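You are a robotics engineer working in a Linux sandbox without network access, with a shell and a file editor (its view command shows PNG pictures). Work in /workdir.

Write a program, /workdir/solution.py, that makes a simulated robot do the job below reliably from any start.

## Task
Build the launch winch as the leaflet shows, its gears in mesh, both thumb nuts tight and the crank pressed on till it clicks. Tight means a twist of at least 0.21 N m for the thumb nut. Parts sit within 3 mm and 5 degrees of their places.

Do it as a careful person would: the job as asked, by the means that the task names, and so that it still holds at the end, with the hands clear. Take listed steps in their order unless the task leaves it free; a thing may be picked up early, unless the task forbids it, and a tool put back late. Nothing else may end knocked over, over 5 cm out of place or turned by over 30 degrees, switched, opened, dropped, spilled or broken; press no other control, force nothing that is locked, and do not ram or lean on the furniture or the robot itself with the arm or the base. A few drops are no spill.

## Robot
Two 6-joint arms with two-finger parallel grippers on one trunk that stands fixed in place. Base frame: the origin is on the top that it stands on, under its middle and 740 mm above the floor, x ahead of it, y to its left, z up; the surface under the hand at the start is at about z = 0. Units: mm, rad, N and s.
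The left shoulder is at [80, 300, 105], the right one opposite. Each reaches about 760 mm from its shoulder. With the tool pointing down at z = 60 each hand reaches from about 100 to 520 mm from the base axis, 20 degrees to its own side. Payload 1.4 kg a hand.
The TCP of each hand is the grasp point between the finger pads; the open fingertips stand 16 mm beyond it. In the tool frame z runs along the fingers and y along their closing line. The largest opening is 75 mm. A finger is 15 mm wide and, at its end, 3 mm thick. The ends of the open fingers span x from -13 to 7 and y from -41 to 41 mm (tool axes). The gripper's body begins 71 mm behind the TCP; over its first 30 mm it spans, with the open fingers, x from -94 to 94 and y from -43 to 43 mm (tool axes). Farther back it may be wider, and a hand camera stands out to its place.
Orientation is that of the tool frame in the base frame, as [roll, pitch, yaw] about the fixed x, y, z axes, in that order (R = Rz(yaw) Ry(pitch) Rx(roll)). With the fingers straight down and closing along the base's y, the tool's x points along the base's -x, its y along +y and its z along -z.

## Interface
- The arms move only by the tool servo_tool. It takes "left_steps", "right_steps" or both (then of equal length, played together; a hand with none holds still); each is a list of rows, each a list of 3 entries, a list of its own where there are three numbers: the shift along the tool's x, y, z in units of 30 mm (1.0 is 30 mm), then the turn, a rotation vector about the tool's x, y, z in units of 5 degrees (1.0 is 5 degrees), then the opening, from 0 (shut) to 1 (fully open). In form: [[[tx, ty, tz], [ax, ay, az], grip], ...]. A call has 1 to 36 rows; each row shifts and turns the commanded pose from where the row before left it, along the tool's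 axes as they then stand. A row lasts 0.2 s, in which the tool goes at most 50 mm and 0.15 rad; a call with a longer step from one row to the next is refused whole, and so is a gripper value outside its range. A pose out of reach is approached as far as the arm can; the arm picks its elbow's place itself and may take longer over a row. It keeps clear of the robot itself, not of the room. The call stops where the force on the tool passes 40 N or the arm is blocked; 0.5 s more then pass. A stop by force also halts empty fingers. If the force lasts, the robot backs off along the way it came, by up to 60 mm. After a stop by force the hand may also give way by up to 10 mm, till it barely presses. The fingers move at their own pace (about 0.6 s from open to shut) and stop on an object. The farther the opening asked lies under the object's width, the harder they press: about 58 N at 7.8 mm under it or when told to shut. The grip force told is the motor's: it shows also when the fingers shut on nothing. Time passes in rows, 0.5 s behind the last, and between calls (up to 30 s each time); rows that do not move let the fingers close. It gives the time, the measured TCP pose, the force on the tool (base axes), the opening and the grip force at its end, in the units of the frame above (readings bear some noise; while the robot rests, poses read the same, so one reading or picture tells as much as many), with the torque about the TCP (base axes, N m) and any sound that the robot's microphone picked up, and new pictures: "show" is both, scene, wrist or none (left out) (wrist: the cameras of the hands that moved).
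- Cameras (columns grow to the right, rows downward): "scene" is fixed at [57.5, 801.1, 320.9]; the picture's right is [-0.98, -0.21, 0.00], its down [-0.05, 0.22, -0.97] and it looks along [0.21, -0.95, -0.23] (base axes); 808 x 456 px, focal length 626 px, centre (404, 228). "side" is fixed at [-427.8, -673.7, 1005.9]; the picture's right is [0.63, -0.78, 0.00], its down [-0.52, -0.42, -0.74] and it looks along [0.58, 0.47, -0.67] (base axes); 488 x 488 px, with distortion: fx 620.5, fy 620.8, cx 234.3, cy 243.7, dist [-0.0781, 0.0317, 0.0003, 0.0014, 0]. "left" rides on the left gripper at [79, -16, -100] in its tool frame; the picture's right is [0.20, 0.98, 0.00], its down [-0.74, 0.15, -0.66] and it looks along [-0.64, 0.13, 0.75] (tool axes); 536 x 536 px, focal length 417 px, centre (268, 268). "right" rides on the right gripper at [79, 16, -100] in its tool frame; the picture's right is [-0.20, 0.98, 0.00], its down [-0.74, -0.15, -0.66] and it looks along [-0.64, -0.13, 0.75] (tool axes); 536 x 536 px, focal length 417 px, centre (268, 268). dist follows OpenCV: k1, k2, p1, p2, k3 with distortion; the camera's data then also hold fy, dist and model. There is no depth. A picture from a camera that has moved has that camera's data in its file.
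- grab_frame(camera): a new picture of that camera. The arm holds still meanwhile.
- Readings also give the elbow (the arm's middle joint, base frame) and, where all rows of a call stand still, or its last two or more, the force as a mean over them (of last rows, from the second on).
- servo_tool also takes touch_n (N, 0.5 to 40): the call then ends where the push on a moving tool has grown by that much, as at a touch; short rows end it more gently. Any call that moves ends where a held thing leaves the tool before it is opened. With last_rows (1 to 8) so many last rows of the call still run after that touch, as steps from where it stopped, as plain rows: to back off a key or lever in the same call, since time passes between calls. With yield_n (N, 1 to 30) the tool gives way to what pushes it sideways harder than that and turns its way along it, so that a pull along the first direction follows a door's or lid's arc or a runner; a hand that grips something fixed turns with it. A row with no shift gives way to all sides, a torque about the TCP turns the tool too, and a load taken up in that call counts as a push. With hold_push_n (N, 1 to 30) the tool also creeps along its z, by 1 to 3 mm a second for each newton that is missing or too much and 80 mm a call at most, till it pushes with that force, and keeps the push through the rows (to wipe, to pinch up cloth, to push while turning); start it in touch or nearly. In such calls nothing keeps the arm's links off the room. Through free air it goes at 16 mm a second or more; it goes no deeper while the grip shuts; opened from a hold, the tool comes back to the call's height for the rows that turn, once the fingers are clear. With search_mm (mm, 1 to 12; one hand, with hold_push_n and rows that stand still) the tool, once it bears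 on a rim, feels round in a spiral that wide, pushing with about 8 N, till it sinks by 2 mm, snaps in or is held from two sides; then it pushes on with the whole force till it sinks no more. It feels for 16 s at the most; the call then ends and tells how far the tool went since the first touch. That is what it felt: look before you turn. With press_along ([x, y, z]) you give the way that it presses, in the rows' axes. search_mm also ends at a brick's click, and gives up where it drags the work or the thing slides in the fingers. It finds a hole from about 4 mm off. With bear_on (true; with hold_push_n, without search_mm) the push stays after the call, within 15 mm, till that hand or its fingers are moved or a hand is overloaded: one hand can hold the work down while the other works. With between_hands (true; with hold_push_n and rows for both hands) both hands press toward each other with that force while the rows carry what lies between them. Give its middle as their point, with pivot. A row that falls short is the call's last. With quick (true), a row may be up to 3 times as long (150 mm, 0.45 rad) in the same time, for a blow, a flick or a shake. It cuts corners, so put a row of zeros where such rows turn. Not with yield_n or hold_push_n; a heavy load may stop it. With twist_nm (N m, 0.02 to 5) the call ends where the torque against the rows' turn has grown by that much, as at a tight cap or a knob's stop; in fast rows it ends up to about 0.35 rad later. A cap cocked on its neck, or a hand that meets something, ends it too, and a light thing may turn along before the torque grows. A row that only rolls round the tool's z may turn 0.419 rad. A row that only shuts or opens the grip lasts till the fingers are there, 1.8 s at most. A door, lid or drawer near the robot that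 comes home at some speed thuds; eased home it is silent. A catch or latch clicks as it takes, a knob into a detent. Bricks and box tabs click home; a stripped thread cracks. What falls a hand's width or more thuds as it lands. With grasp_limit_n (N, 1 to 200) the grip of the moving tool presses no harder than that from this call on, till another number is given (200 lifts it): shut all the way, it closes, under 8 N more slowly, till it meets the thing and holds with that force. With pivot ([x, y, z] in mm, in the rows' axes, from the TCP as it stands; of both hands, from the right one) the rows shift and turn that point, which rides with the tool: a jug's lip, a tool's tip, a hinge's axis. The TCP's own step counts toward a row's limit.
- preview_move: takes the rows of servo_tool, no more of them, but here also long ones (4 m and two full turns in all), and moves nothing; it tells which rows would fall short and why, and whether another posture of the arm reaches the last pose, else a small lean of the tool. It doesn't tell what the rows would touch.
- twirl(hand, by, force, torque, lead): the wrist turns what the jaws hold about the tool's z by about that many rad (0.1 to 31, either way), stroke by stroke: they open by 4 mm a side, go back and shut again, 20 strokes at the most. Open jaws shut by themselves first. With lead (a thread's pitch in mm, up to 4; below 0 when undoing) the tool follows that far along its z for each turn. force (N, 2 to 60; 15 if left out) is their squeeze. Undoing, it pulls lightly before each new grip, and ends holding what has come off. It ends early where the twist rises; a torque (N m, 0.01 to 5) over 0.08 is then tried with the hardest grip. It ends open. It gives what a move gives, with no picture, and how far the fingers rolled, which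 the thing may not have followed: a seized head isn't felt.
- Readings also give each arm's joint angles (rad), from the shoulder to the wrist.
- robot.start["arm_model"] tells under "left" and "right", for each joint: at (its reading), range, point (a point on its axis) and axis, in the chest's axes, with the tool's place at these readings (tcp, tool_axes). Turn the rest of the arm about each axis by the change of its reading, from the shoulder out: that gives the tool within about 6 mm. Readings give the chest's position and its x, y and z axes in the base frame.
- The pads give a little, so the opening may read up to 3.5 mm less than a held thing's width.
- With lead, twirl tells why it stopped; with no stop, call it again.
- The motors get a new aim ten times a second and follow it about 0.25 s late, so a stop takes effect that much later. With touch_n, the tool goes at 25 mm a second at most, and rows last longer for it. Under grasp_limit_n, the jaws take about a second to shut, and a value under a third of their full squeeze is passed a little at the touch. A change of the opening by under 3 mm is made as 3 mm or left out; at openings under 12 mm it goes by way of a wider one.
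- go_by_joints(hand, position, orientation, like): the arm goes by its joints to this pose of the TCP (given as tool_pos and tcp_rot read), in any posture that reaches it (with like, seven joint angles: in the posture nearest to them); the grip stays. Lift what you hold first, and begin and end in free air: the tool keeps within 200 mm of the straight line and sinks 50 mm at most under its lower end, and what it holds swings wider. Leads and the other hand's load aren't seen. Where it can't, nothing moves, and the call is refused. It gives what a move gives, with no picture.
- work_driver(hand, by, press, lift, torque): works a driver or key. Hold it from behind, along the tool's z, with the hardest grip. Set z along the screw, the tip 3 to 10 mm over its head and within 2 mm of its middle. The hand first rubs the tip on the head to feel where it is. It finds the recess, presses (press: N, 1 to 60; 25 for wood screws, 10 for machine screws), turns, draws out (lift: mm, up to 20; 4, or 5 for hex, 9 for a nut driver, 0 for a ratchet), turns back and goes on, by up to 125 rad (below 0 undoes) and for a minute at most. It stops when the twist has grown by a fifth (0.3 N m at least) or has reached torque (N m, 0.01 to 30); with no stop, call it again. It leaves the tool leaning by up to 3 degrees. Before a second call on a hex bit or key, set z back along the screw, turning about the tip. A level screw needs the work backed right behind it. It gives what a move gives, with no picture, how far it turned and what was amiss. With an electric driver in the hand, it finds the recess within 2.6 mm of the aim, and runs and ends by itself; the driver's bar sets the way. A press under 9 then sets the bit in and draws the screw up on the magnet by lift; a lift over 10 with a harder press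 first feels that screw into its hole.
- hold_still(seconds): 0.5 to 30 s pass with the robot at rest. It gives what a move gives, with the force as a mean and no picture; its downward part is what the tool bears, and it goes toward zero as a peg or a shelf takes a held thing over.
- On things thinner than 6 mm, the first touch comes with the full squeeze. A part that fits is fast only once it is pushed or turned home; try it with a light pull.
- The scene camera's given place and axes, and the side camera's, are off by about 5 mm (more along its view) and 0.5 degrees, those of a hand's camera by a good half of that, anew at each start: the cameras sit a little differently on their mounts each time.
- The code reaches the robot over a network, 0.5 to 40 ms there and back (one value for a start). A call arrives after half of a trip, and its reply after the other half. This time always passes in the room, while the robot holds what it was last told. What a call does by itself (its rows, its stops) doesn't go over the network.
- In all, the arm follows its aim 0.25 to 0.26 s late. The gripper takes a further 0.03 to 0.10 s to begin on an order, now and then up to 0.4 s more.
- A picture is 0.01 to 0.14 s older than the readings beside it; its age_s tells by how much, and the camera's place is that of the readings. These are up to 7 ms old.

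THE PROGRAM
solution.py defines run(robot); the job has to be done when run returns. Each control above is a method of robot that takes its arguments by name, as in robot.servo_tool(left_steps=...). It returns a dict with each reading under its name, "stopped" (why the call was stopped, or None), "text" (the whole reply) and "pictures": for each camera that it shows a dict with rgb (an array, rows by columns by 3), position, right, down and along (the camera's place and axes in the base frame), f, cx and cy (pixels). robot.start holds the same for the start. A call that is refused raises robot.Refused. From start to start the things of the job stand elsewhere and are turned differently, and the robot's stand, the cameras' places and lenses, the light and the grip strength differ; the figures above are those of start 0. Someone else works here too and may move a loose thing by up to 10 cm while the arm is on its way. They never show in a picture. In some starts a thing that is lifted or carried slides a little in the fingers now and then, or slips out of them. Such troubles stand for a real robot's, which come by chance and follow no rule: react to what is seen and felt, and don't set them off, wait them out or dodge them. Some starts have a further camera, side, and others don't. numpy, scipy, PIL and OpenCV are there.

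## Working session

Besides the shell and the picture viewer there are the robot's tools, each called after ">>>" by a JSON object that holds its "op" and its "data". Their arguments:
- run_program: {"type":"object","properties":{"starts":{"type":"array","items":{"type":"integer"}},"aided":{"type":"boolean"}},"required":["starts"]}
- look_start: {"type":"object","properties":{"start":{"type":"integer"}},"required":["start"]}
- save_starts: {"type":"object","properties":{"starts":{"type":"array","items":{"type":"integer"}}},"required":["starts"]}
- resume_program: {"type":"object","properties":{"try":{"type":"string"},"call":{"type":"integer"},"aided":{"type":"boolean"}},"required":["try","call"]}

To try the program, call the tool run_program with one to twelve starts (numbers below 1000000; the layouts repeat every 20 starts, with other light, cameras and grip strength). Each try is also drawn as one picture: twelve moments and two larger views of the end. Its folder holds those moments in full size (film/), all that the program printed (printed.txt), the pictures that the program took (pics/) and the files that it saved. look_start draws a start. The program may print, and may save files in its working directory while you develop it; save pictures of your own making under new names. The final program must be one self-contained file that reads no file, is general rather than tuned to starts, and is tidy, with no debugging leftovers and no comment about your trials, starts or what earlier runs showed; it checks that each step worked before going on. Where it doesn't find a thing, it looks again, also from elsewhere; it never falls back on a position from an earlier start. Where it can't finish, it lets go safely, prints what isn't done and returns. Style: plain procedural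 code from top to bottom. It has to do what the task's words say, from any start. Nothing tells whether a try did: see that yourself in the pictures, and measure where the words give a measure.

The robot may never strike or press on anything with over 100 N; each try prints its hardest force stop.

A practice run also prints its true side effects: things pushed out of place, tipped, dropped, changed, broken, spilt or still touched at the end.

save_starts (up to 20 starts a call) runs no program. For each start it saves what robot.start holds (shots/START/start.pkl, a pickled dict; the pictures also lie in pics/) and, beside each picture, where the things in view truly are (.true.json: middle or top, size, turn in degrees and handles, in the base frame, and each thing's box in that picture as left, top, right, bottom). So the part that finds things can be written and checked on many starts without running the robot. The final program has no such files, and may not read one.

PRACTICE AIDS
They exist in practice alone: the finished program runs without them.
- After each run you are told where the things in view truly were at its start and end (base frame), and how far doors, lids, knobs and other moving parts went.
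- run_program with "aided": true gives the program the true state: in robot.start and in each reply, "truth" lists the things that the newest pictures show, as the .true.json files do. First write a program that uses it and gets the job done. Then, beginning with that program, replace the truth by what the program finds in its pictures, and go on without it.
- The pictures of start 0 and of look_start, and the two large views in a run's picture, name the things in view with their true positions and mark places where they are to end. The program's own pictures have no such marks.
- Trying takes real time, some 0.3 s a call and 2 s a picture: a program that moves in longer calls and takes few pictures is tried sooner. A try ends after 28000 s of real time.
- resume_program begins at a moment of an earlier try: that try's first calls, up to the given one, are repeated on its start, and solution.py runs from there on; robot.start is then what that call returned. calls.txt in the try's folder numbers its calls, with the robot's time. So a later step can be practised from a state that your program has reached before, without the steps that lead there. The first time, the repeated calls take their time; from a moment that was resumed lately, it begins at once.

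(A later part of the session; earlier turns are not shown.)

```bash
cd /workdir && for s in 26 30; do echo == $s; tail -12 runs/018_start$s/trace.txt | cut -c1-200; ls runs/018_start$s/pics | wc -l; done; for s in 21 24 27 31 35; do tail -2 runs/018_start$s/printed.txt; done; free -g
```

```text
== 26
#529 follow l [-172.8 -164.9 145.0 | 0.0 0.0 yaw 169.1] miss 2.7 F[ 0.   0.7 -1. ] w75.0
#530 look l pic 164 reg slip [ 0.24 -0.05  0.07] tool [-171.9 -165.3 144.3 | 0.4 0.0 yaw 169.8] 2.7s
#530 plan nut [-57.6 -174.2 7.9 | 0.1 0.0 yaw -0.9] right cost 2.0 lean 16 0.7s
#531 follow l [-61.9 350.0 185.0 | 7.8 9.0 yaw -131.0] miss 2.2 F[-0.1  0.3  0.9] w75.0
#532 follow r [-59.4 -172.3 66.4 | 11.0 -11.4 yaw 134.1] miss 1.7 F[-0.4 -0.6 -0.2] w57.0
#533 look r pic 165 reg slip [-0.54  0.46 -0.13] tool [-56.5 -172.7 67.7 | 10.9 -11.1 yaw 134.3] 3.8s
#533 plan nut [-59.5 -173.4 9.5 | 0.7 -0.2 yaw -123.6] right cost 2.0 lean 15 0.3s
#534   glide err [ 0.1  -1.65  0.88] 0.5deg  F[-0.6 -0.8 -0.1] w41.0
#535   feel 4 9  err [0.82 0.55 0.58] 0.6deg  F[ 0.9 -0.1  0.1] w41.0
#536   feel 4 9  err [-0.51 -0.04 -0.63] 0.3deg  F[ 0.5 -0.1  0.4] w41.0
#537   feel 4 9  err [-0.07  1.02 -0.28] 0.5deg  F[-0.7 -1.   0.9] w41.0
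#538   feel 4 9  err [-1.35 -0.38 -2.12] 0.5deg  F[ 0.6  1.  -0.2] w41.0
334
== 30
#299 follow l [-2.9 551.6 184.6 | 7.7 9.2 yaw -130.0] miss 2.6 F[ 0.5  0.9 -0.3] w23.0
#300 follow r [63.2 -169.8 79.0 | 7.7 -2.1 yaw 165.0] miss 2.6 F[ 0.8 -0.5  1. ] w68.2
#301 look r pic 112 reg slip [-0.68  0.45 -0.25] tool [62.3 -169.1 80.7 | 7.4 -1.7 yaw 165.6] 3.2s
#301 plan drum [-6.8 -231.0 7.8 | -0.1 0.0 yaw -1.8] right cost 1.0 lean 8 0.1s
#302 follow r [-7.8 -230.7 80.3 | 7.8 -2.1 yaw 165.0] miss 3.2 F[0.4 0.1 0.1] w68.2
#303 look r pic 113 reg slip [-0.43  0.48 -0.18] tool [-4.8 -230.1 79.4 | 8.7 -2.7 yaw 163.9] 3.5s
#303 plan drum [-6.0 -231.1 6.6 | -0.0 0.1 yaw -1.1] right cost 1.0 lean 8 0.1s
#304   glide err [-2.66 -0.25  0.41] 0.5deg  F[ 0.3 -0.9  0.9] w52.1
#305   feel 4 9  err [ 0.11 -0.3   0.29] 0.6deg  F[0.6 0.3 0. ] w52.1
#306   feel 4 9  err [-0.56  0.45 -0.12] 0.6deg  F[ 0.1 -0.4 -0.4] w52.1
#307   feel 4 9  err [0.41 0.11 0.72] 0.6deg  F[ 0.2 -0.6  1.7] w52.1
#308   feel 4 9  err [-0.68  0.12 -1.2 ] 0.2deg  F[ 0.1 -0.6 -0.5] w52.1
230

real 4041 calls 920 clock 2254

real 736 calls 208 clock 441
ALL DONE
real 3782 calls 956 clock 1834
ALL DONE
real 3414 calls 751 clock 1493
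ALL DONE
real 3218 calls 752 clock 1411
               total        used        free      shared  buff/cache   available
Mem:               3           0           3           0           0           3
Swap:              0           0           0
```

```bash
cd /workdir && dmesg 2>/dev/null | tail -5; cat /sys/fs/cgroup/memory.events 2>/dev/null; cat /sys/fs/cgroup/memory.max /sys/fs/cgroup/memory.peak 2>/dev/null; cat src/d_vision.py
```

```text
# ---------------------------------------------------------------- pictures

def project(view, camera, points):
    local = carry(inverse(camera), points)
    return local[..., :2] / np.maximum(local[..., 2:], 1.0) * view.focal + view.centre


def on_level(view, pixels, height):
    """Where the rays through these pixels meet a level plane."""
    local = (np.asarray(pixels) - view.centre) / view.focal
    rays, eye = local @ view.camera[:3, :2].T + view.camera[:3, 2], view.camera[:3, 3]
    return eye + rays * (height - eye[2]) / np.minimum(rays[..., 2:], -1e-3)


def fill(mask, pixels, value=1):
    cv2.fillPoly(mask, [np.round(np.clip(pixels, -4000, 4000) * 8).astype(np.int32)], value, shift=3)


def hull(pixels):
    return cv2.convexHull(np.float32(pixels))[:, 0]


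def hand_mask(view, arm, opening):
    """Where the hand itself is in its camera's picture."""
    mask = np.zeros(view.size, np.uint8)
    mount = camera_mount(arm)
    for side in (1, -1):
        for names in FINGER_PIECES:
            fill(mask, hull(project(view, mount, finger_corners(names, side, opening))))
    body = [SLIDER + (x, y, z) for x in (0, 15) for y in (-60, 60) for z in (0, -28)]
    fill(mask, hull(project(view, mount, body)))
    return cv2.dilate(mask, np.ones((7, 7), np.uint8)) > 0


def finger_depths(arm, opening):
    """For each pixel of the hand's camera, how far off the fingers are."""
    lens, back = arm.lens, inverse(camera_mount(arm))
    rays = np.dstack([(np.dstack(np.indices(lens.size)[::-1]) - lens.centre) / lens.focal, np.ones(lens.size)])
    depths = np.full(lens.size, 1000.0)
    for side in (1, -1):
        for names in FINGER_PIECES:
            planes = ConvexHull(carry(back, finger_corners(names, side, opening))).equations
            rates = rays @ planes[:, :3].T + 1e-12
            enter, leave = np.where(rates < 0, -planes[:, 3] / rates, 0).max(2), np.where(rates > 0, -planes[:, 3] / rates, 1000).min(2)
            depths = np.where(enter < leave, np.minimum(enter, depths), depths)
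    return cv2.erode(depths, np.ones((5, 5)))


def make_view(arm, picture):
    """A picture, readied for measuring, with the camera's pose as the arm's model has it."""
    rgb = np.float32(picture['rgb'])
    world.pictures += 1
    view = SimpleNamespace(arm=arm, number=world.pictures, size=rgb.shape[:2], focal=picture['f'], joints=joints_now(arm),
                           centre=np.array([picture['cx'], picture['cy']]) - 0.5,
                           opening=world.reply[arm.hand + '_grip_width'], rgb=cv2.GaussianBlur(rgb, (0, 0), 0.8),
                           tones=cv2.GaussianBlur(np.sqrt(rgb + 4), (0, 0), 0.6))
    place_view(view)
    return view


def place_view(view):
    view.camera = true_tool(view.arm, view.joints) @ camera_mount(view.arm)
    view.mask = hand_mask(view, view.arm, view.opening)


def sample(image, pixels):
    return cv2.remap(image, np.float32(pixels), None, cv2.INTER_LINEAR, borderMode=cv2.BORDER_REPLICATE)


def in_sight(view, pixels):
    spots = np.clip(np.round(pixels), 0, np.array(view.size[::-1]) - 1).astype(int)
    return (np.abs(pixels - view.centre) < view.centre - 4).all(-1) & ~view.mask[spots[..., 1], spots[..., 0]]


def before_hand(view, camera, points):
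    """Which points of a held part are in the picture and not behind the fingers."""
    pixels, depth = project(view, camera, points), carry(inverse(camera), points)[..., 2]
    spots = np.clip(np.round(pixels), 0, np.array(view.size[::-1]) - 1).astype(int)
    fingers = view.arm.held.fingers[spots[..., 1], spots[..., 0]]
    inside = (np.abs(pixels - view.centre) < view.centre - 4).all(-1)
    return in_sight(view, pixels) | inside & (depth > 10) & (depth < np.where(fingers < 1000, fingers - 1, 150))


def pixels_and_normals(view, camera, points, ways):
    pixels = project(view, camera, points)
    along = unit(project(view, camera, points + 0.1 * ways) - pixels)
    return pixels, along[:, ::-1] * [-1, 1]


def nearest_edges(view, pixels, normals, reach):
    """For each pixel, how far along its normal the likeliest edge lies, and how strong it is."""
    steps = np.arange(-reach - 1, reach + 1.01, 0.5)
    line = pixels[:, None] + steps[None, :, None] * normals[:, None]
    along = (normals[:, ::-1] * [1, -1])[:, None]
    profile = sum(sample(view.tones, line + k * along) for k in (-1, 0, 1)) / 3
    rise = profile[:, 2:] - profile[:, :-2]
    slope = np.linalg.norm(rise, axis=2) if rise.ndim == 3 else np.maximum(rise, 0)
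    steps = steps[2:-2]
    peaks = (slope[:, 1:-1] >= slope[:, :-2]) & (slope[:, 1:-1] > slope[:, 2:])
    merit = slope[:, 1:-1] * peaks * np.exp(-0.8 * (steps / reach) ** 2)
    best, rows = merit.argmax(1), np.arange(len(pixels))
    before, top, after = (slope[rows, best + k] for k in range(3))
    fine = np.clip(0.25 * (before - after) / np.minimum(before - 2 * top + after, -1e-6), -0.3, 0.3)
    return steps[best] + fine, top * peaks.any(1)


def edge_score(view, pixels, normals, shifts):
    """How well edges show at these pixels, for each shift of them all."""
    spots = pixels[None] + shifts[:, None]
    step = np.linalg.norm(sample(view.tones, spots + normals) - sample(view.tones, spots - normals), axis=2)
    return np.average(np.minimum(step, 1.5), axis=1, weights=rarity(normals) + 1e-9)


def grid(reach, step):
    steps = np.arange(-reach, reach + 1e-6, step)
    return np.stack(np.meshgrid(steps, steps), -1).reshape(-1, 2)


def best_shift(view, T, points, ways, reach, step):
    """Swings a pose round the camera to where its edges show best; gives the score and the pose, in camera axes."""
    pixels, normals = pixels_and_normals(view, inverse(T), points, ways)
    shifts = grid(reach, step)
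    scores = edge_score(view, pixels, normals, shifts)
    before, after = (np.r_[(pixels.mean(0) + shift - view.centre) / view.focal, 1] for shift in (0, shifts[scores.argmax()]))
    return scores.max(), pose(turn=np.cross(unit(before), unit(after))) @ T


def rarity(normals):
    """Weights that let the few edges across a long thing count as much as the many along it."""
    return ((normals @ np.linalg.inv(normals.T @ normals + 3 * np.eye(2))) * normals).sum(1)


def fit_edges(sights, start, doubt, reaches, centre=None):
    """Moves a pose till the edges that ride on it lie on the pictures' edges.

    sights(T) lists (view, camera, points, directions), the last two in T's axes. doubt is the
    covariance of the pose round its centre. Gives the pose, its covariance and the share of edges found.
    """
    centre = start if centre is None else centre
    T, belief, found = start, np.linalg.inv(doubt), 0.0
    information = belief
    for reach in reaches:
        seen = [sight for sight in sights(T) if len(sight[2])]
        if not seen:
            return T, doubt, 0.0
        slopes, gaps, strengths, sides = [], [], [], []
        for view, camera, points, ways in seen:
            pixels, normals = pixels_and_normals(view, inverse(T) @ camera, points, ways)
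            gap, strength = nearest_edges(view, pixels, normals, reach)
            moved = [project(view, inverse(nudged(T, step)) @ camera, points) for step in np.eye(6) * 1e-4]
            slopes.append((((np.array(moved) - pixels) * normals).sum(2) / 1e-4).T)
            gaps.append(gap)
            strengths.append(strength)
            sides.append(normals)
        slopes, gaps, strengths = np.vstack(slopes), np.concatenate(gaps), np.concatenate(strengths)
        trust = np.clip((strengths - 0.15) / 0.7, 0, 1) / max(1.0, reach / 3) ** 2
        step, home = np.zeros(6), offset(T, centre)
        for scale in (reach, reach / 2, reach / 3, reach / 4):
            weights = trust / (1 + ((gaps - slopes @ step) / max(scale, 0.5)) ** 2) ** 2
            information = belief + slopes.T @ (slopes * weights[:, None])
            step = np.linalg.solve(information, slopes.T @ (weights * gaps) + belief @ home)
        T = nudged(T, step)
        found = np.average((np.abs(gaps - slopes @ step) < 1.0) & (strengths > 0.25), weights=rarity(np.vstack(sides)))
    return T, np.linalg.inv(information), found


def things_in(view, but=None):
    """Kind and pose of all that is known to be about."""
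    things = [('frame', board_pose())] if world.board_found else []
    things += [(part.kind, part.pose) for part in world.parts if part is not but]
    held = view.arm.held
    if held and held is not but:
        things.append((held.kind, view.camera @ inverse(camera_mount(view.arm)) @ held.pose))
    return things


def visible_edges(view, camera, kind, T, others):
    """Those edges of a thing that the camera should see, in the thing's axes."""
    eye = camera[:3, 3]
    points, ways = edges_of(kind, T, eye)
    held = view.arm.held and view.arm.held.kind == kind
    keep = before_hand(view, camera, carry(T, points)) if held else in_sight(view, project(view, camera, carry(T, points)))
    points, ways = points[keep], ways[keep]
    for other, at, margin in [(kind, T, -0.15)] + [(other, at, 0.7) for other, at in others]:
        if len(points):
            keep = ~hidden_by(other, at, eye, carry(T, points), margin)
            points, ways = points[keep], ways[keep]
    return points, ways


def calibrate_mount(arm, views):
    """Finds how the camera sits on the hand, from the outline of the open fingers."""
    def gripper_edges(view):
        inward = -SIDE[arm.hand]
        lines = [(RAIL + inward * 9 * Y, RAIL + inward * 30 * Y, 10), (SLIDER - inward * 12 * Y, SLIDER - inward * 2 * Y, 6)]
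        for side in (1, -1):
            for a, b, count in (('tip_back', 'knuckle', 14), ('knuckle', 'back', 14), ('tip_near', 'tip_far', 6),
                                ('tip_far', 'pad_far', 10), ('pad_far', 'flank_far', 14), ('tip_near', 'tip_back', 2)):
                lines.append((*finger_corners((a, b), side, view.opening), count))
        points = np.vstack([np.linspace(0.9 * a + 0.1 * b, 0.1 * a + 0.9 * b, count) for a, b, count in lines])
        ways = np.vstack([np.tile(unit(b - a), (count, 1)) for a, b, count in lines])
        keep = (np.abs(project(view, arm.mount, points) - view.centre) < view.centre - 20).all(1)
        return points[keep], ways[keep]

    def sights(T):
        return [(view, np.eye(4), *gripper_edges(view)) for view in views]

    edges = [gripper_edges(view) for view in views]
    trials = []
    for step in [(x, y, z) for x, y in grid(7, 1) for z in (-8, -4, 0, 4, 8)]:
        mount = arm.mount @ pose(step)
        trials.append((sum(edge_score(view, *pixels_and_normals(view, mount, *edge), np.zeros((1, 2)))[0]
                           for view, edge in zip(views[:2], edges)), step))
    start, centre = inverse(arm.mount @ pose(max(trials)[1])), inverse(arm.mount)
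    doubt = np.diag(np.r_[np.full(3, 3.0), np.full(3, 0.25 * DEG)] ** 2)
    T, _, found = fit_edges(sights, start, doubt, (8, 6, 4, 3, 2, 2), centre)
    arm.mount = inverse(T)
    return found


def board_in_camera(view, state, joints):
    arm = view.arm
    return inverse(true_tool(arm, joints, state[arm.states]) @ camera_mount(arm, state[arm.states])) @ board_pose(state)


def register(view, starts=None, play=1.0):
    """Measures the camera's pose against the board and corrects the arm's model with it (a Kalman step).

    play tells how many times more than usual the joints may be off the model.
    """
    place_view(view)
    expected = board_in_camera(view, world.state, view.joints)
    by_state = np.zeros((6, len(world.state)))
    for i in [*range(len(world.state))[view.arm.states], -4, -3, -2, -1]:
        state = world.state.copy()
        state[i] += 1e-4
        by_state[:, i] = offset(expected, board_in_camera(view, state, view.joints)) / 1e-4
    by_joint = np.array([offset(expected, board_in_camera(view, world.state, view.joints + step))
                         for step in np.diag(play * JOINT_NOISE)]).T
    doubt = by_state @ world.doubt @ by_state.T + by_joint @ by_joint.T + np.diag([0.02] * 3 + [2e-7] * 3)
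    board, things = board_pose(), things_in(view)[1:]
    warmth = SimpleNamespace(focal=view.focal, centre=view.centre,
                             tones=12 * np.log(view.tones[..., 0] / view.tones[..., 2]))

    def frame_sights(T):
        return [(view, np.eye(4), *visible_edges(view, board @ inverse(T), 'frame', board, things))]

    def sights(T):
        border = visible_edges(view, board @ inverse(T), 'mat', board, things + [('frame', board)])
        return frame_sights(T) + [(warmth, np.eye(4), *border)]

    if starts:
        starts = [fit_edges(frame_sights, T, doubt, (6, 5, 4, 3), expected)[0] for T in starts]
        reaches = (10, 6, 4, 3, 2, 2)
    else:
        (_, _, points, ways), (_, _, border, _) = sights(expected)
        every = np.vstack([points, border])
        if len(every) < 12:
            return 0.0
        spread = np.array([project(view, inverse(nudged(expected, step)), every) for step in np.linalg.cholesky(doubt).T])
        spread -= project(view, inverse(expected), every)
        reach = np.clip(3 * np.median(np.sqrt((spread ** 2).sum((0, 2)))), 4, 70)
        starts, reaches = [expected], (reach, max(3, reach / 2), 3, 2, 2)
        if reach > 7 and len(points) > 100:
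            starts, reaches = [best_shift(view, expected, points, ways, reach, 2)[1]], (10, 8, 6, 5, 4, 3, 2, 2)
        elif reach > 20:
            return 0.0
    T, left, found = max((fit_edges(sights, T, doubt, reaches, expected) for T in starts), key=lambda fit: fit[2])
    change = offset(expected, T)
    if found < (0.5 if reaches[0] < 10 else 0.7) or change @ np.linalg.solve(doubt, change) > 60:
        return 0.0
    gain = world.doubt @ by_state.T @ np.linalg.inv(doubt)
    world.state = world.state + gain @ change
    world.doubt = world.doubt - gain @ (doubt - left) @ gain.T
    view.camera = board_pose() @ inverse(T)
    for part in world.parts:
        part.pose = board_pose() @ inverse(board) @ part.pose
    return found
```

```bash
cd /workdir && cat src/e_room.py src/f_find.py
```

```text
# ---------------------------------------------------------------- room to move

FULL_OPENING = 75.0
JOINT_MARGIN = 0.05
SLIDE = 12.0
TIGHTEST = -14.0


def carry_all(poses, points):
    return points @ np.swapaxes(poses[:, :3, :3], 1, 2) + poses[:, None, :3, 3]


def hand_balls(arm, opening):
    """Balls that cover the hand: their centres in tool axes, and their radii."""
    balls = []
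    for z in (15, 11, 6, 0, -7, -15, -24, -34, -45, -56, -66):
        far = np.interp(z, (-66, -37.5, 1.1, 15), (-78, -52.6, -17.6, -5))
        faces = np.interp(z, (-66, 1.1), (3.5, 0)), np.interp(z, (-66, -48, -12, 15), (26, 22.3, 7.5, 2.8))
        balls += [(x, side * (opening / 2 + y), z, max(-z / 30, 0))
                  for x in np.linspace(far, 6.4, 3 + (15 - z) // 11) for y in faces for side in (1, -1)]
    balls += [(x, y, -78, 14) for x in np.linspace(-84, 5, 8) for y in np.linspace(-36, 36, 6)]
    balls += [(-44, 0, z, 44) for z in (-125, -165, -205)]
    eye = arm.mount[:3, 3]
    balls += [(*point, 14) for point in np.linspace((0, 0, -140), eye - 30 * arm.mount[:3, 2], 5)]
    balls += [(*(eye - back * arm.mount[:3, 2]), 24) for back in (5, 22)]
    return np.array(balls)


def part_balls(kind, T):
    points = np.vstack([at_height(rim_samples(p)[0][::3], height) for p in solids(kind)
                        for height in np.linspace(p.low, p.high, 2 + int((p.high - p.low) / 12))])
    return np.c_[carry(T, points), np.zeros(len(points))]


def ground_at(points):
    """The height of the board or the table under these points."""
    if not world.board_found:
        return np.zeros(np.shape(points)[:-1])
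    local = carry(inverse(board_pose()), points)
    return (np.abs(local[..., :2] - BOARD_MIDDLE) < BOARD_HALF).all(-1) * BOARD_TOP + board_pose()[2, 3]


def room_from(things, tools, balls):
    """For each tool pose, how near the balls come to these things."""
    points = carry_all(tools, balls[:, :3])
    room = np.full(points.shape[:2], 30.0)
    for kind, T in things:
        near = np.linalg.norm(points - T[:3, 3], axis=2) - balls[:, 3] < (330 if kind == 'frame' else 150)
        near &= points[..., 2] - balls[:, 3] < 150
        room[near] = np.minimum(room[near], distance_to(kind, T, points[near]) - (near * balls[:, 3])[near])
    return room.min(1)


def room_over_ground(tools, balls):
    points = carry_all(tools, balls[:, :3])
    return (points[..., 2] - balls[:, 3] - ground_at(points)).min(1)


def room_in_bounds(tools, balls):
    """How far the balls keep from the leaflet behind the board and from what lies beyond its ends."""
    points, radii = carry_all(tools, balls[:, :3]), balls[:, 3]
    if not world.board_found:
        return np.minimum(points[..., 2] - 105, world.farthest + 0.5 * points[..., 2] - points[..., 0]).min(1)
    x, y, z = np.moveaxis(carry(inverse(board_pose()), points), -1, 0)
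    leaflet = np.max([(198 + 0.6 * z - x) / 1.17, np.abs(y) - 240, z - 285], axis=0)
    cloths = np.maximum(np.minimum(y + 420, 430 - y), z - np.where(y < 0, 105, 65))
    return (np.minimum(leaflet, cloths) - radii).min(1)


def distance_to_link(points, start, end):
    along, points = (end - start)[..., None, :], points - start[..., None, :]
    share = np.clip((points * along).sum(-1) / (along ** 2).sum(-1), 0, 1)
    return np.linalg.norm(points - share[..., None] * along, axis=-1)


def guard_balls(arm, opening):
    """Balls round the hand, in tool axes, which the robot keeps off its own body."""
    finger, camera = opening / 2 - 6.5, arm.mount[:3, 3] - 12 * arm.mount[:3, 2]
    pairs = ((0, finger, 5, 22), (-30, finger, -45, 45), (-70, 25, -85, 52))
    return np.array([*[(x, side * y, z, radius) for side in (1, -1) for x, y, z, radius in pairs],
                     (-10, 15 * np.sign(camera[1]), -85, 55), *[(-44, 0, z, 44) for z in (-125, -165, -205)], (*camera, 23)])


def room_from_robot(arm, joints, opening):
    """About how far the arm is from where the robot stops it to keep clear of itself, and its wrist from the table."""
    (tools, links, _), balls = chain(arm, joints), guard_balls(arm, opening)
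    hand = carry_all(tools, balls[:, :3])
    forearm = np.swapaxes(np.linspace(links[:, 2], links[:, 3], 5)[1:], 0, 1)
    whole, radii = np.concatenate([hand, forearm, links[:, 4:5]], 1), np.r_[balls[:, 3], 53, 53, 53, 63, 63]
    foot, other_foot = arm.points[0] * [1, 1, 0], arm.points[0] * [1, -1, 0]
    room = [distance_to_link(hand, *link) - balls[:, 3] - radius for *link, radius in
            ((links[:, 1], links[:, 2], 40), (foot, foot + 39 * Z, 79), (other_foot, other_foot + 39 * Z, 79))]
    room += [distance_to_link(whole, *link) - radii - radius for *link, radius in
             ((0 * Z, 65 * Z, 35), (0 * Z, 450 * Z - 135 * X, 29), (other_foot + 100 * Z, other_foot + 370 * Z, 40))]
    return np.hstack(room + [2 * (links[:, 3:5, 2] - 96)]).min(1)


def obstacles(but=None):
    things = [('frame', board_pose())] if world.board_found else []
    return things + [(part.kind, part.pose) for part in world.parts if part is not but]


def free_room(arm, joints, opening=FULL_OPENING):
    """For each of these joint readings, how near the hand and its load come to anything."""
    tools, balls = true_tool(arm, joints), moving_balls(arm, opening)
    guarded = np.interp(room_from_robot(arm, joints, opening), (-100, TIGHTEST, 10, 100), (-40, 3, 12, 100))
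    return np.min([room_from(obstacles(), tools, balls), room_over_ground(tools, balls),
                   room_in_bounds(tools, balls) + 10, guarded], axis=0)


def opening_of(arm):
    return world.reply[arm.hand + '_grip_width']


def moving_balls(arm, opening):
    """Balls that cover the hand and its load, also were that to slide down somewhat."""
    balls = hand_balls(arm, opening)
    if not arm.held:
        return balls
    slid = shifted(arm.held.pose, -SLIDE * tool_now(arm)[2, :3])
    return np.vstack([part_balls(arm.held.kind, slid), part_balls(arm.held.kind, arm.held.pose), balls])


def raised(arm, joints, level, radius):
    """The joint readings for the same pose at least this high and this far from the arm's foot, leaning if need be."""
    T = true_tool(arm, joints)
    out = (T[:3, 3] - arm.points[0]) * [1, 1, 0]
    T = shifted(T, max(level - T[2, 3], 0) * Z + max(radius - np.linalg.norm(out), 0) * unit(out))
    options = readings_for(arm, np.array([turned_about(T, T[:3, 3], np.cross(unit(out), Z) * lean * DEG)
                                          for lean in (0, 4, 8, 14, -8, 20, -16, 28, 36, -28)]))
    fitting = options[leeway(arm, options) > JOINT_MARGIN / 2]
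    return fitting[0] if len(fitting) else joints


def fine_path(corners, step):
    legs = [np.linspace(a, b, 2 + int(np.abs(b - a).max() / step))[1:] for a, b in zip(corners, corners[1:])]
    return np.vstack([corners[0], *legs])


def route(arm, goal):
    """Joint readings to pass on the way to the goal: the lowest way that is free."""
    start, best = joints_now(arm), None
    opening = opening_of(arm) if arm.held else max(opening_of(arm), arm.grip * FULL_OPENING)
    for level, radius in [(0, 0), (70, 0), (100, 0), (130, 0), (160, 0), (160, 240), (195, 260), (230, 300)]:
        corners = [start, raised(arm, start, level, 0), raised(arm, start, level, radius),
                   raised(arm, goal, level, radius), raised(arm, goal, level, 0), goal]
        path = fine_path(corners, 0.03)
        room = free_room(arm, path, opening)
        gone, left = (25 * np.abs(path - end).max(1) for end in (start, goal))
        spare = (room - np.minimum(np.minimum(room[0] + gone, room[-1] + left) - 1.5, 12)).min()
        if room.min() > min(room[0] - 1.5, room[-1] - 1.5, 3) and (best is None or spare > best[0]):
            best = spare, corners
        if spare >= 0:
            break
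    if best is None:
        raise Trouble('there is no free way')
    return best[1]


# ---------------------------------------------------------------- moving

def row(arm, step=np.zeros(6)):
    return [[float(v) for v in step[:3] / 30], [float(v) for v in step[3:] / (5 * DEG)], float(arm.grip)]


def send(arm, rows, **options):
    """Plays rows; gives the reason if they were stopped."""
    for first in range(0, len(rows), 36):
        world.reply = world.robot.servo_tool(**{arm.hand + '_steps': rows[first:first + 36]}, show='none', **options)
        world.sounds += world.reply.get('heard') or ''
        if world.reply['stopped']:
            return world.reply['stopped']
    return None


def rows_along(arm, poses, pace):
    """Rows that follow these poses, by about pace mm each, starting and ending gently."""
    steps = np.array([offset(a, b) for a, b in zip(poses, poses[1:])])
    effort = np.max([np.linalg.norm(steps[:, :3], axis=1) / pace, np.linalg.norm(steps[:, 3:], axis=1) / 0.13], axis=0)
    marks = np.r_[0, np.cumsum(effort + 1e-9)]
    shares = np.r_[0.5, np.ones(int(marks[-1])), 0.5] if marks[-1] > 0.5 else np.ones(1)
    rows, at = [], poses[0]
    for mark in np.cumsum(shares) / shares.sum() * marks[-1]:
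        i = min(np.searchsorted(marks, mark) - 1, len(steps) - 1)
        then = nudged(poses[i], steps[i] * (mark - marks[i]) / (marks[i + 1] - marks[i]))
        rows.append(row(arm, offset(at, then)))
        at = then
    return rows


def rows_to(arm, tools, pace):
    """Rows that take the tool in straight lines through these true poses."""
    joints = readings_for(arm, inverse(arm.slip) @ np.array(tools))
    if leeway(arm, joints).min() < -0.01:
        raise Trouble('the place is out of reach')
    return rows_along(arm, [read_tool(arm.hand), *chain(arm, joints)[0]], pace)


def miss(arm, tool):
    """How far the tool is from a pose, in mm; a degree counts as 2 mm."""
    gap = offset(tool_now(arm), tool)
    return max(np.linalg.norm(gap[:3]), 2 * np.linalg.norm(gap[3:]) / DEG)


def glide(arm, tool, pace=12.0):
    """A short straight move."""
    stopped = send(arm, rows_to(arm, [tool], pace) + [row(arm)])
    if stopped:
        raise Trouble('the arm was stopped: ' + stopped)


def feel(arm, tool, pace, push):
    """A slow straight move that ends where it meets this much push; tells whether it did."""
    stopped = send(arm, rows_to(arm, [tool], pace) + [row(arm)], touch_n=push)
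    if arm.held and not holding(arm):
        raise Trouble(f'the {arm.held.kind} has left the fingers')
    return bool(stopped)


def rise(arm, by, pace=12.0):
    glide(arm, shifted(tool_now(arm), by * Z), pace)


def holding(arm):
    """Whether the fingers are still as far apart as the part is wide."""
    return -4.5 < opening_of(arm) - arm.held.hold.width < 2.5


def setback(arm, tools):
    """For each tool pose, a cost for being like one at which this arm has failed."""
    costs = np.zeros(len(tools))
    for failed in arm.failures:
        alike = (tools[:, :3, :3] * failed[:3, :3]).sum((1, 2)) > 1 + 2 * np.cos(25 * DEG)
        costs += 2.0 * (alike & (np.linalg.norm(tools[:, :3, 3] - failed[:3, 3], axis=1) < 50))
    return costs


def travel(arm, tool):
    """Takes the hand to a true pose by a free way, after the other arm has made room."""
    for other in world.arms.values():
        if other is not arm:
            park(other)
    world.aim = arm, tool
    follow(arm, tool)


def follow(arm, tool):
    goal = readings_for(arm, tool)[0]
    if leeway(arm, goal) < 0:
        raise Trouble('the place is out of reach')
    arm.parked, arm.slip = False, np.eye(4)
    for _ in range(2):
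        poses = chain(arm, fine_path(route(arm, goal), 0.05))[0]
        stopped = send(arm, rows_along(arm, poses, 28.0 if arm.held else 42.0) + [row(arm)])
        if stopped:
            raise Trouble('the arm was stopped: ' + stopped)
        if miss(arm, tool) < 15:
            return
    raise Trouble('the arm fell short')


def park(arm):
    """Takes an arm to its own side, out of the other's way."""
    if not arm.parked:
        swing = SIDE[arm.hand] * 50 * DEG
        spot = arm.points[0] * [1, 1, 0] + (250 * np.cos(swing), 250 * np.sin(swing), 185)
        follow(arm, pose(spot) @ tool_turn(swing, 12 * DEG))
        arm.parked = True


def set_opening(arm, opening):
    arm.grip = float(np.clip(opening / FULL_OPENING, 0, 1))
    send(arm, [row(arm)] * 2)
    return opening_of(arm)


def photograph(arm):
    world.reply = world.robot.servo_tool(**{arm.hand + '_steps': [row(arm)]}, show='wrist')
    return make_view(arm, world.reply['pictures'][arm.hand])
# ---------------------------------------------------------------- finding things

BOARD_DOUBT = np.array([25.0, 25.0, 0.5, 4 * DEG])


def allow_for_shift():
    """Lets the next pictures find the frame a little way off, as after a push."""
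    world.doubt[-4:, -4:] += np.diag(np.square([1.0, 1.0, 0, 0.3 * DEG]))


def ring_spots(level, inner, outer):
    """The likeliest middles of a bright ring in a picture of a level plane, 1 mm to the pixel."""
    radius = np.linalg.norm(grid(18, 1), axis=1).reshape(37, 37)
    band, beside = (radius > inner) & (radius < outer), (radius > outer + 2) & (radius < 18.5)
    on, around, within = (cv2.filter2D(level, -1, np.float32(k / k.sum())) for k in (band, beside, radius < inner - 2))
    fit = on - np.maximum(around, within)
    rows, columns = np.nonzero((fit == cv2.dilate(fit, np.ones((15, 15)))) & (fit > 0.08))
    return sorted(zip(fit[rows, columns], rows, columns), reverse=True)[:6]


def board_through(eye, yellow_ray, red_ray, up):
    """The board's pose that has its two rings on these rays and this upright."""
    yellow_ring, red_ring = (-ray / (ray @ up) for ray in (yellow_ray, red_ray))
    along = unit(yellow_ring - red_ring)
    scale = (HOLES[0] - HOLES[3]) / np.linalg.norm(yellow_ring - red_ring)
    return axes_pose([np.cross(along, up), along, up], eye + scale * yellow_ring - HOLES[0] * along - PLATE_TOP * up)


def find_board(view):
    """Finds the frame by its yellow and its red ring, and registers the picture with it."""
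    eye = view.camera[:3, 3]
    x, y = np.meshgrid(*(at + np.arange(-400, 401) for at in eye[:2]), indexing='ij')
    plane = np.dstack([x, y, np.full(x.shape, PLATE_TOP)])
    pixels = project(view, view.camera, plane)
    red, green, blue = np.moveaxis(np.log(sample(view.rgb, pixels) + 8) * in_sight(view, pixels)[..., None], 2, 0)
    pairs = [(a * b, plane[i, j], plane[k, m]) for a, i, j in ring_spots(np.float32(green - blue), 8.7, 12.2)
             for b, k, m in ring_spots(np.float32(red - green), 10.0, 12.9) if abs(np.hypot(i - k, j - m) - 120) < 16]
    before = world.state, world.doubt, world.board_found
    for _, yellow_ring, red_ring in sorted(pairs, key=lambda pair: -pair[0])[:3]:
        boards = [board_through(eye, yellow_ring - eye, red_ring - eye, unit(Z + lean))
                  for lean in 0.05 * np.array([0 * X, X, -X, Y, -Y])]
        if not world.board_found:
            world.state = np.r_[world.state[:-4], boards[0][:2, 3], 0, heading(boards[0][:3, 0])]
            world.doubt = np.pad(world.doubt[:-4, :-4], (0, 4)) + np.diag(np.r_[np.zeros(2 * ARM_STATES), BOARD_DOUBT ** 2])
            world.board_found = True
        if register(view, [inverse(view.camera) @ board for board in boards]):
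            return True
        world.state, world.doubt, world.board_found = before
        place_view(view)
    return False
```

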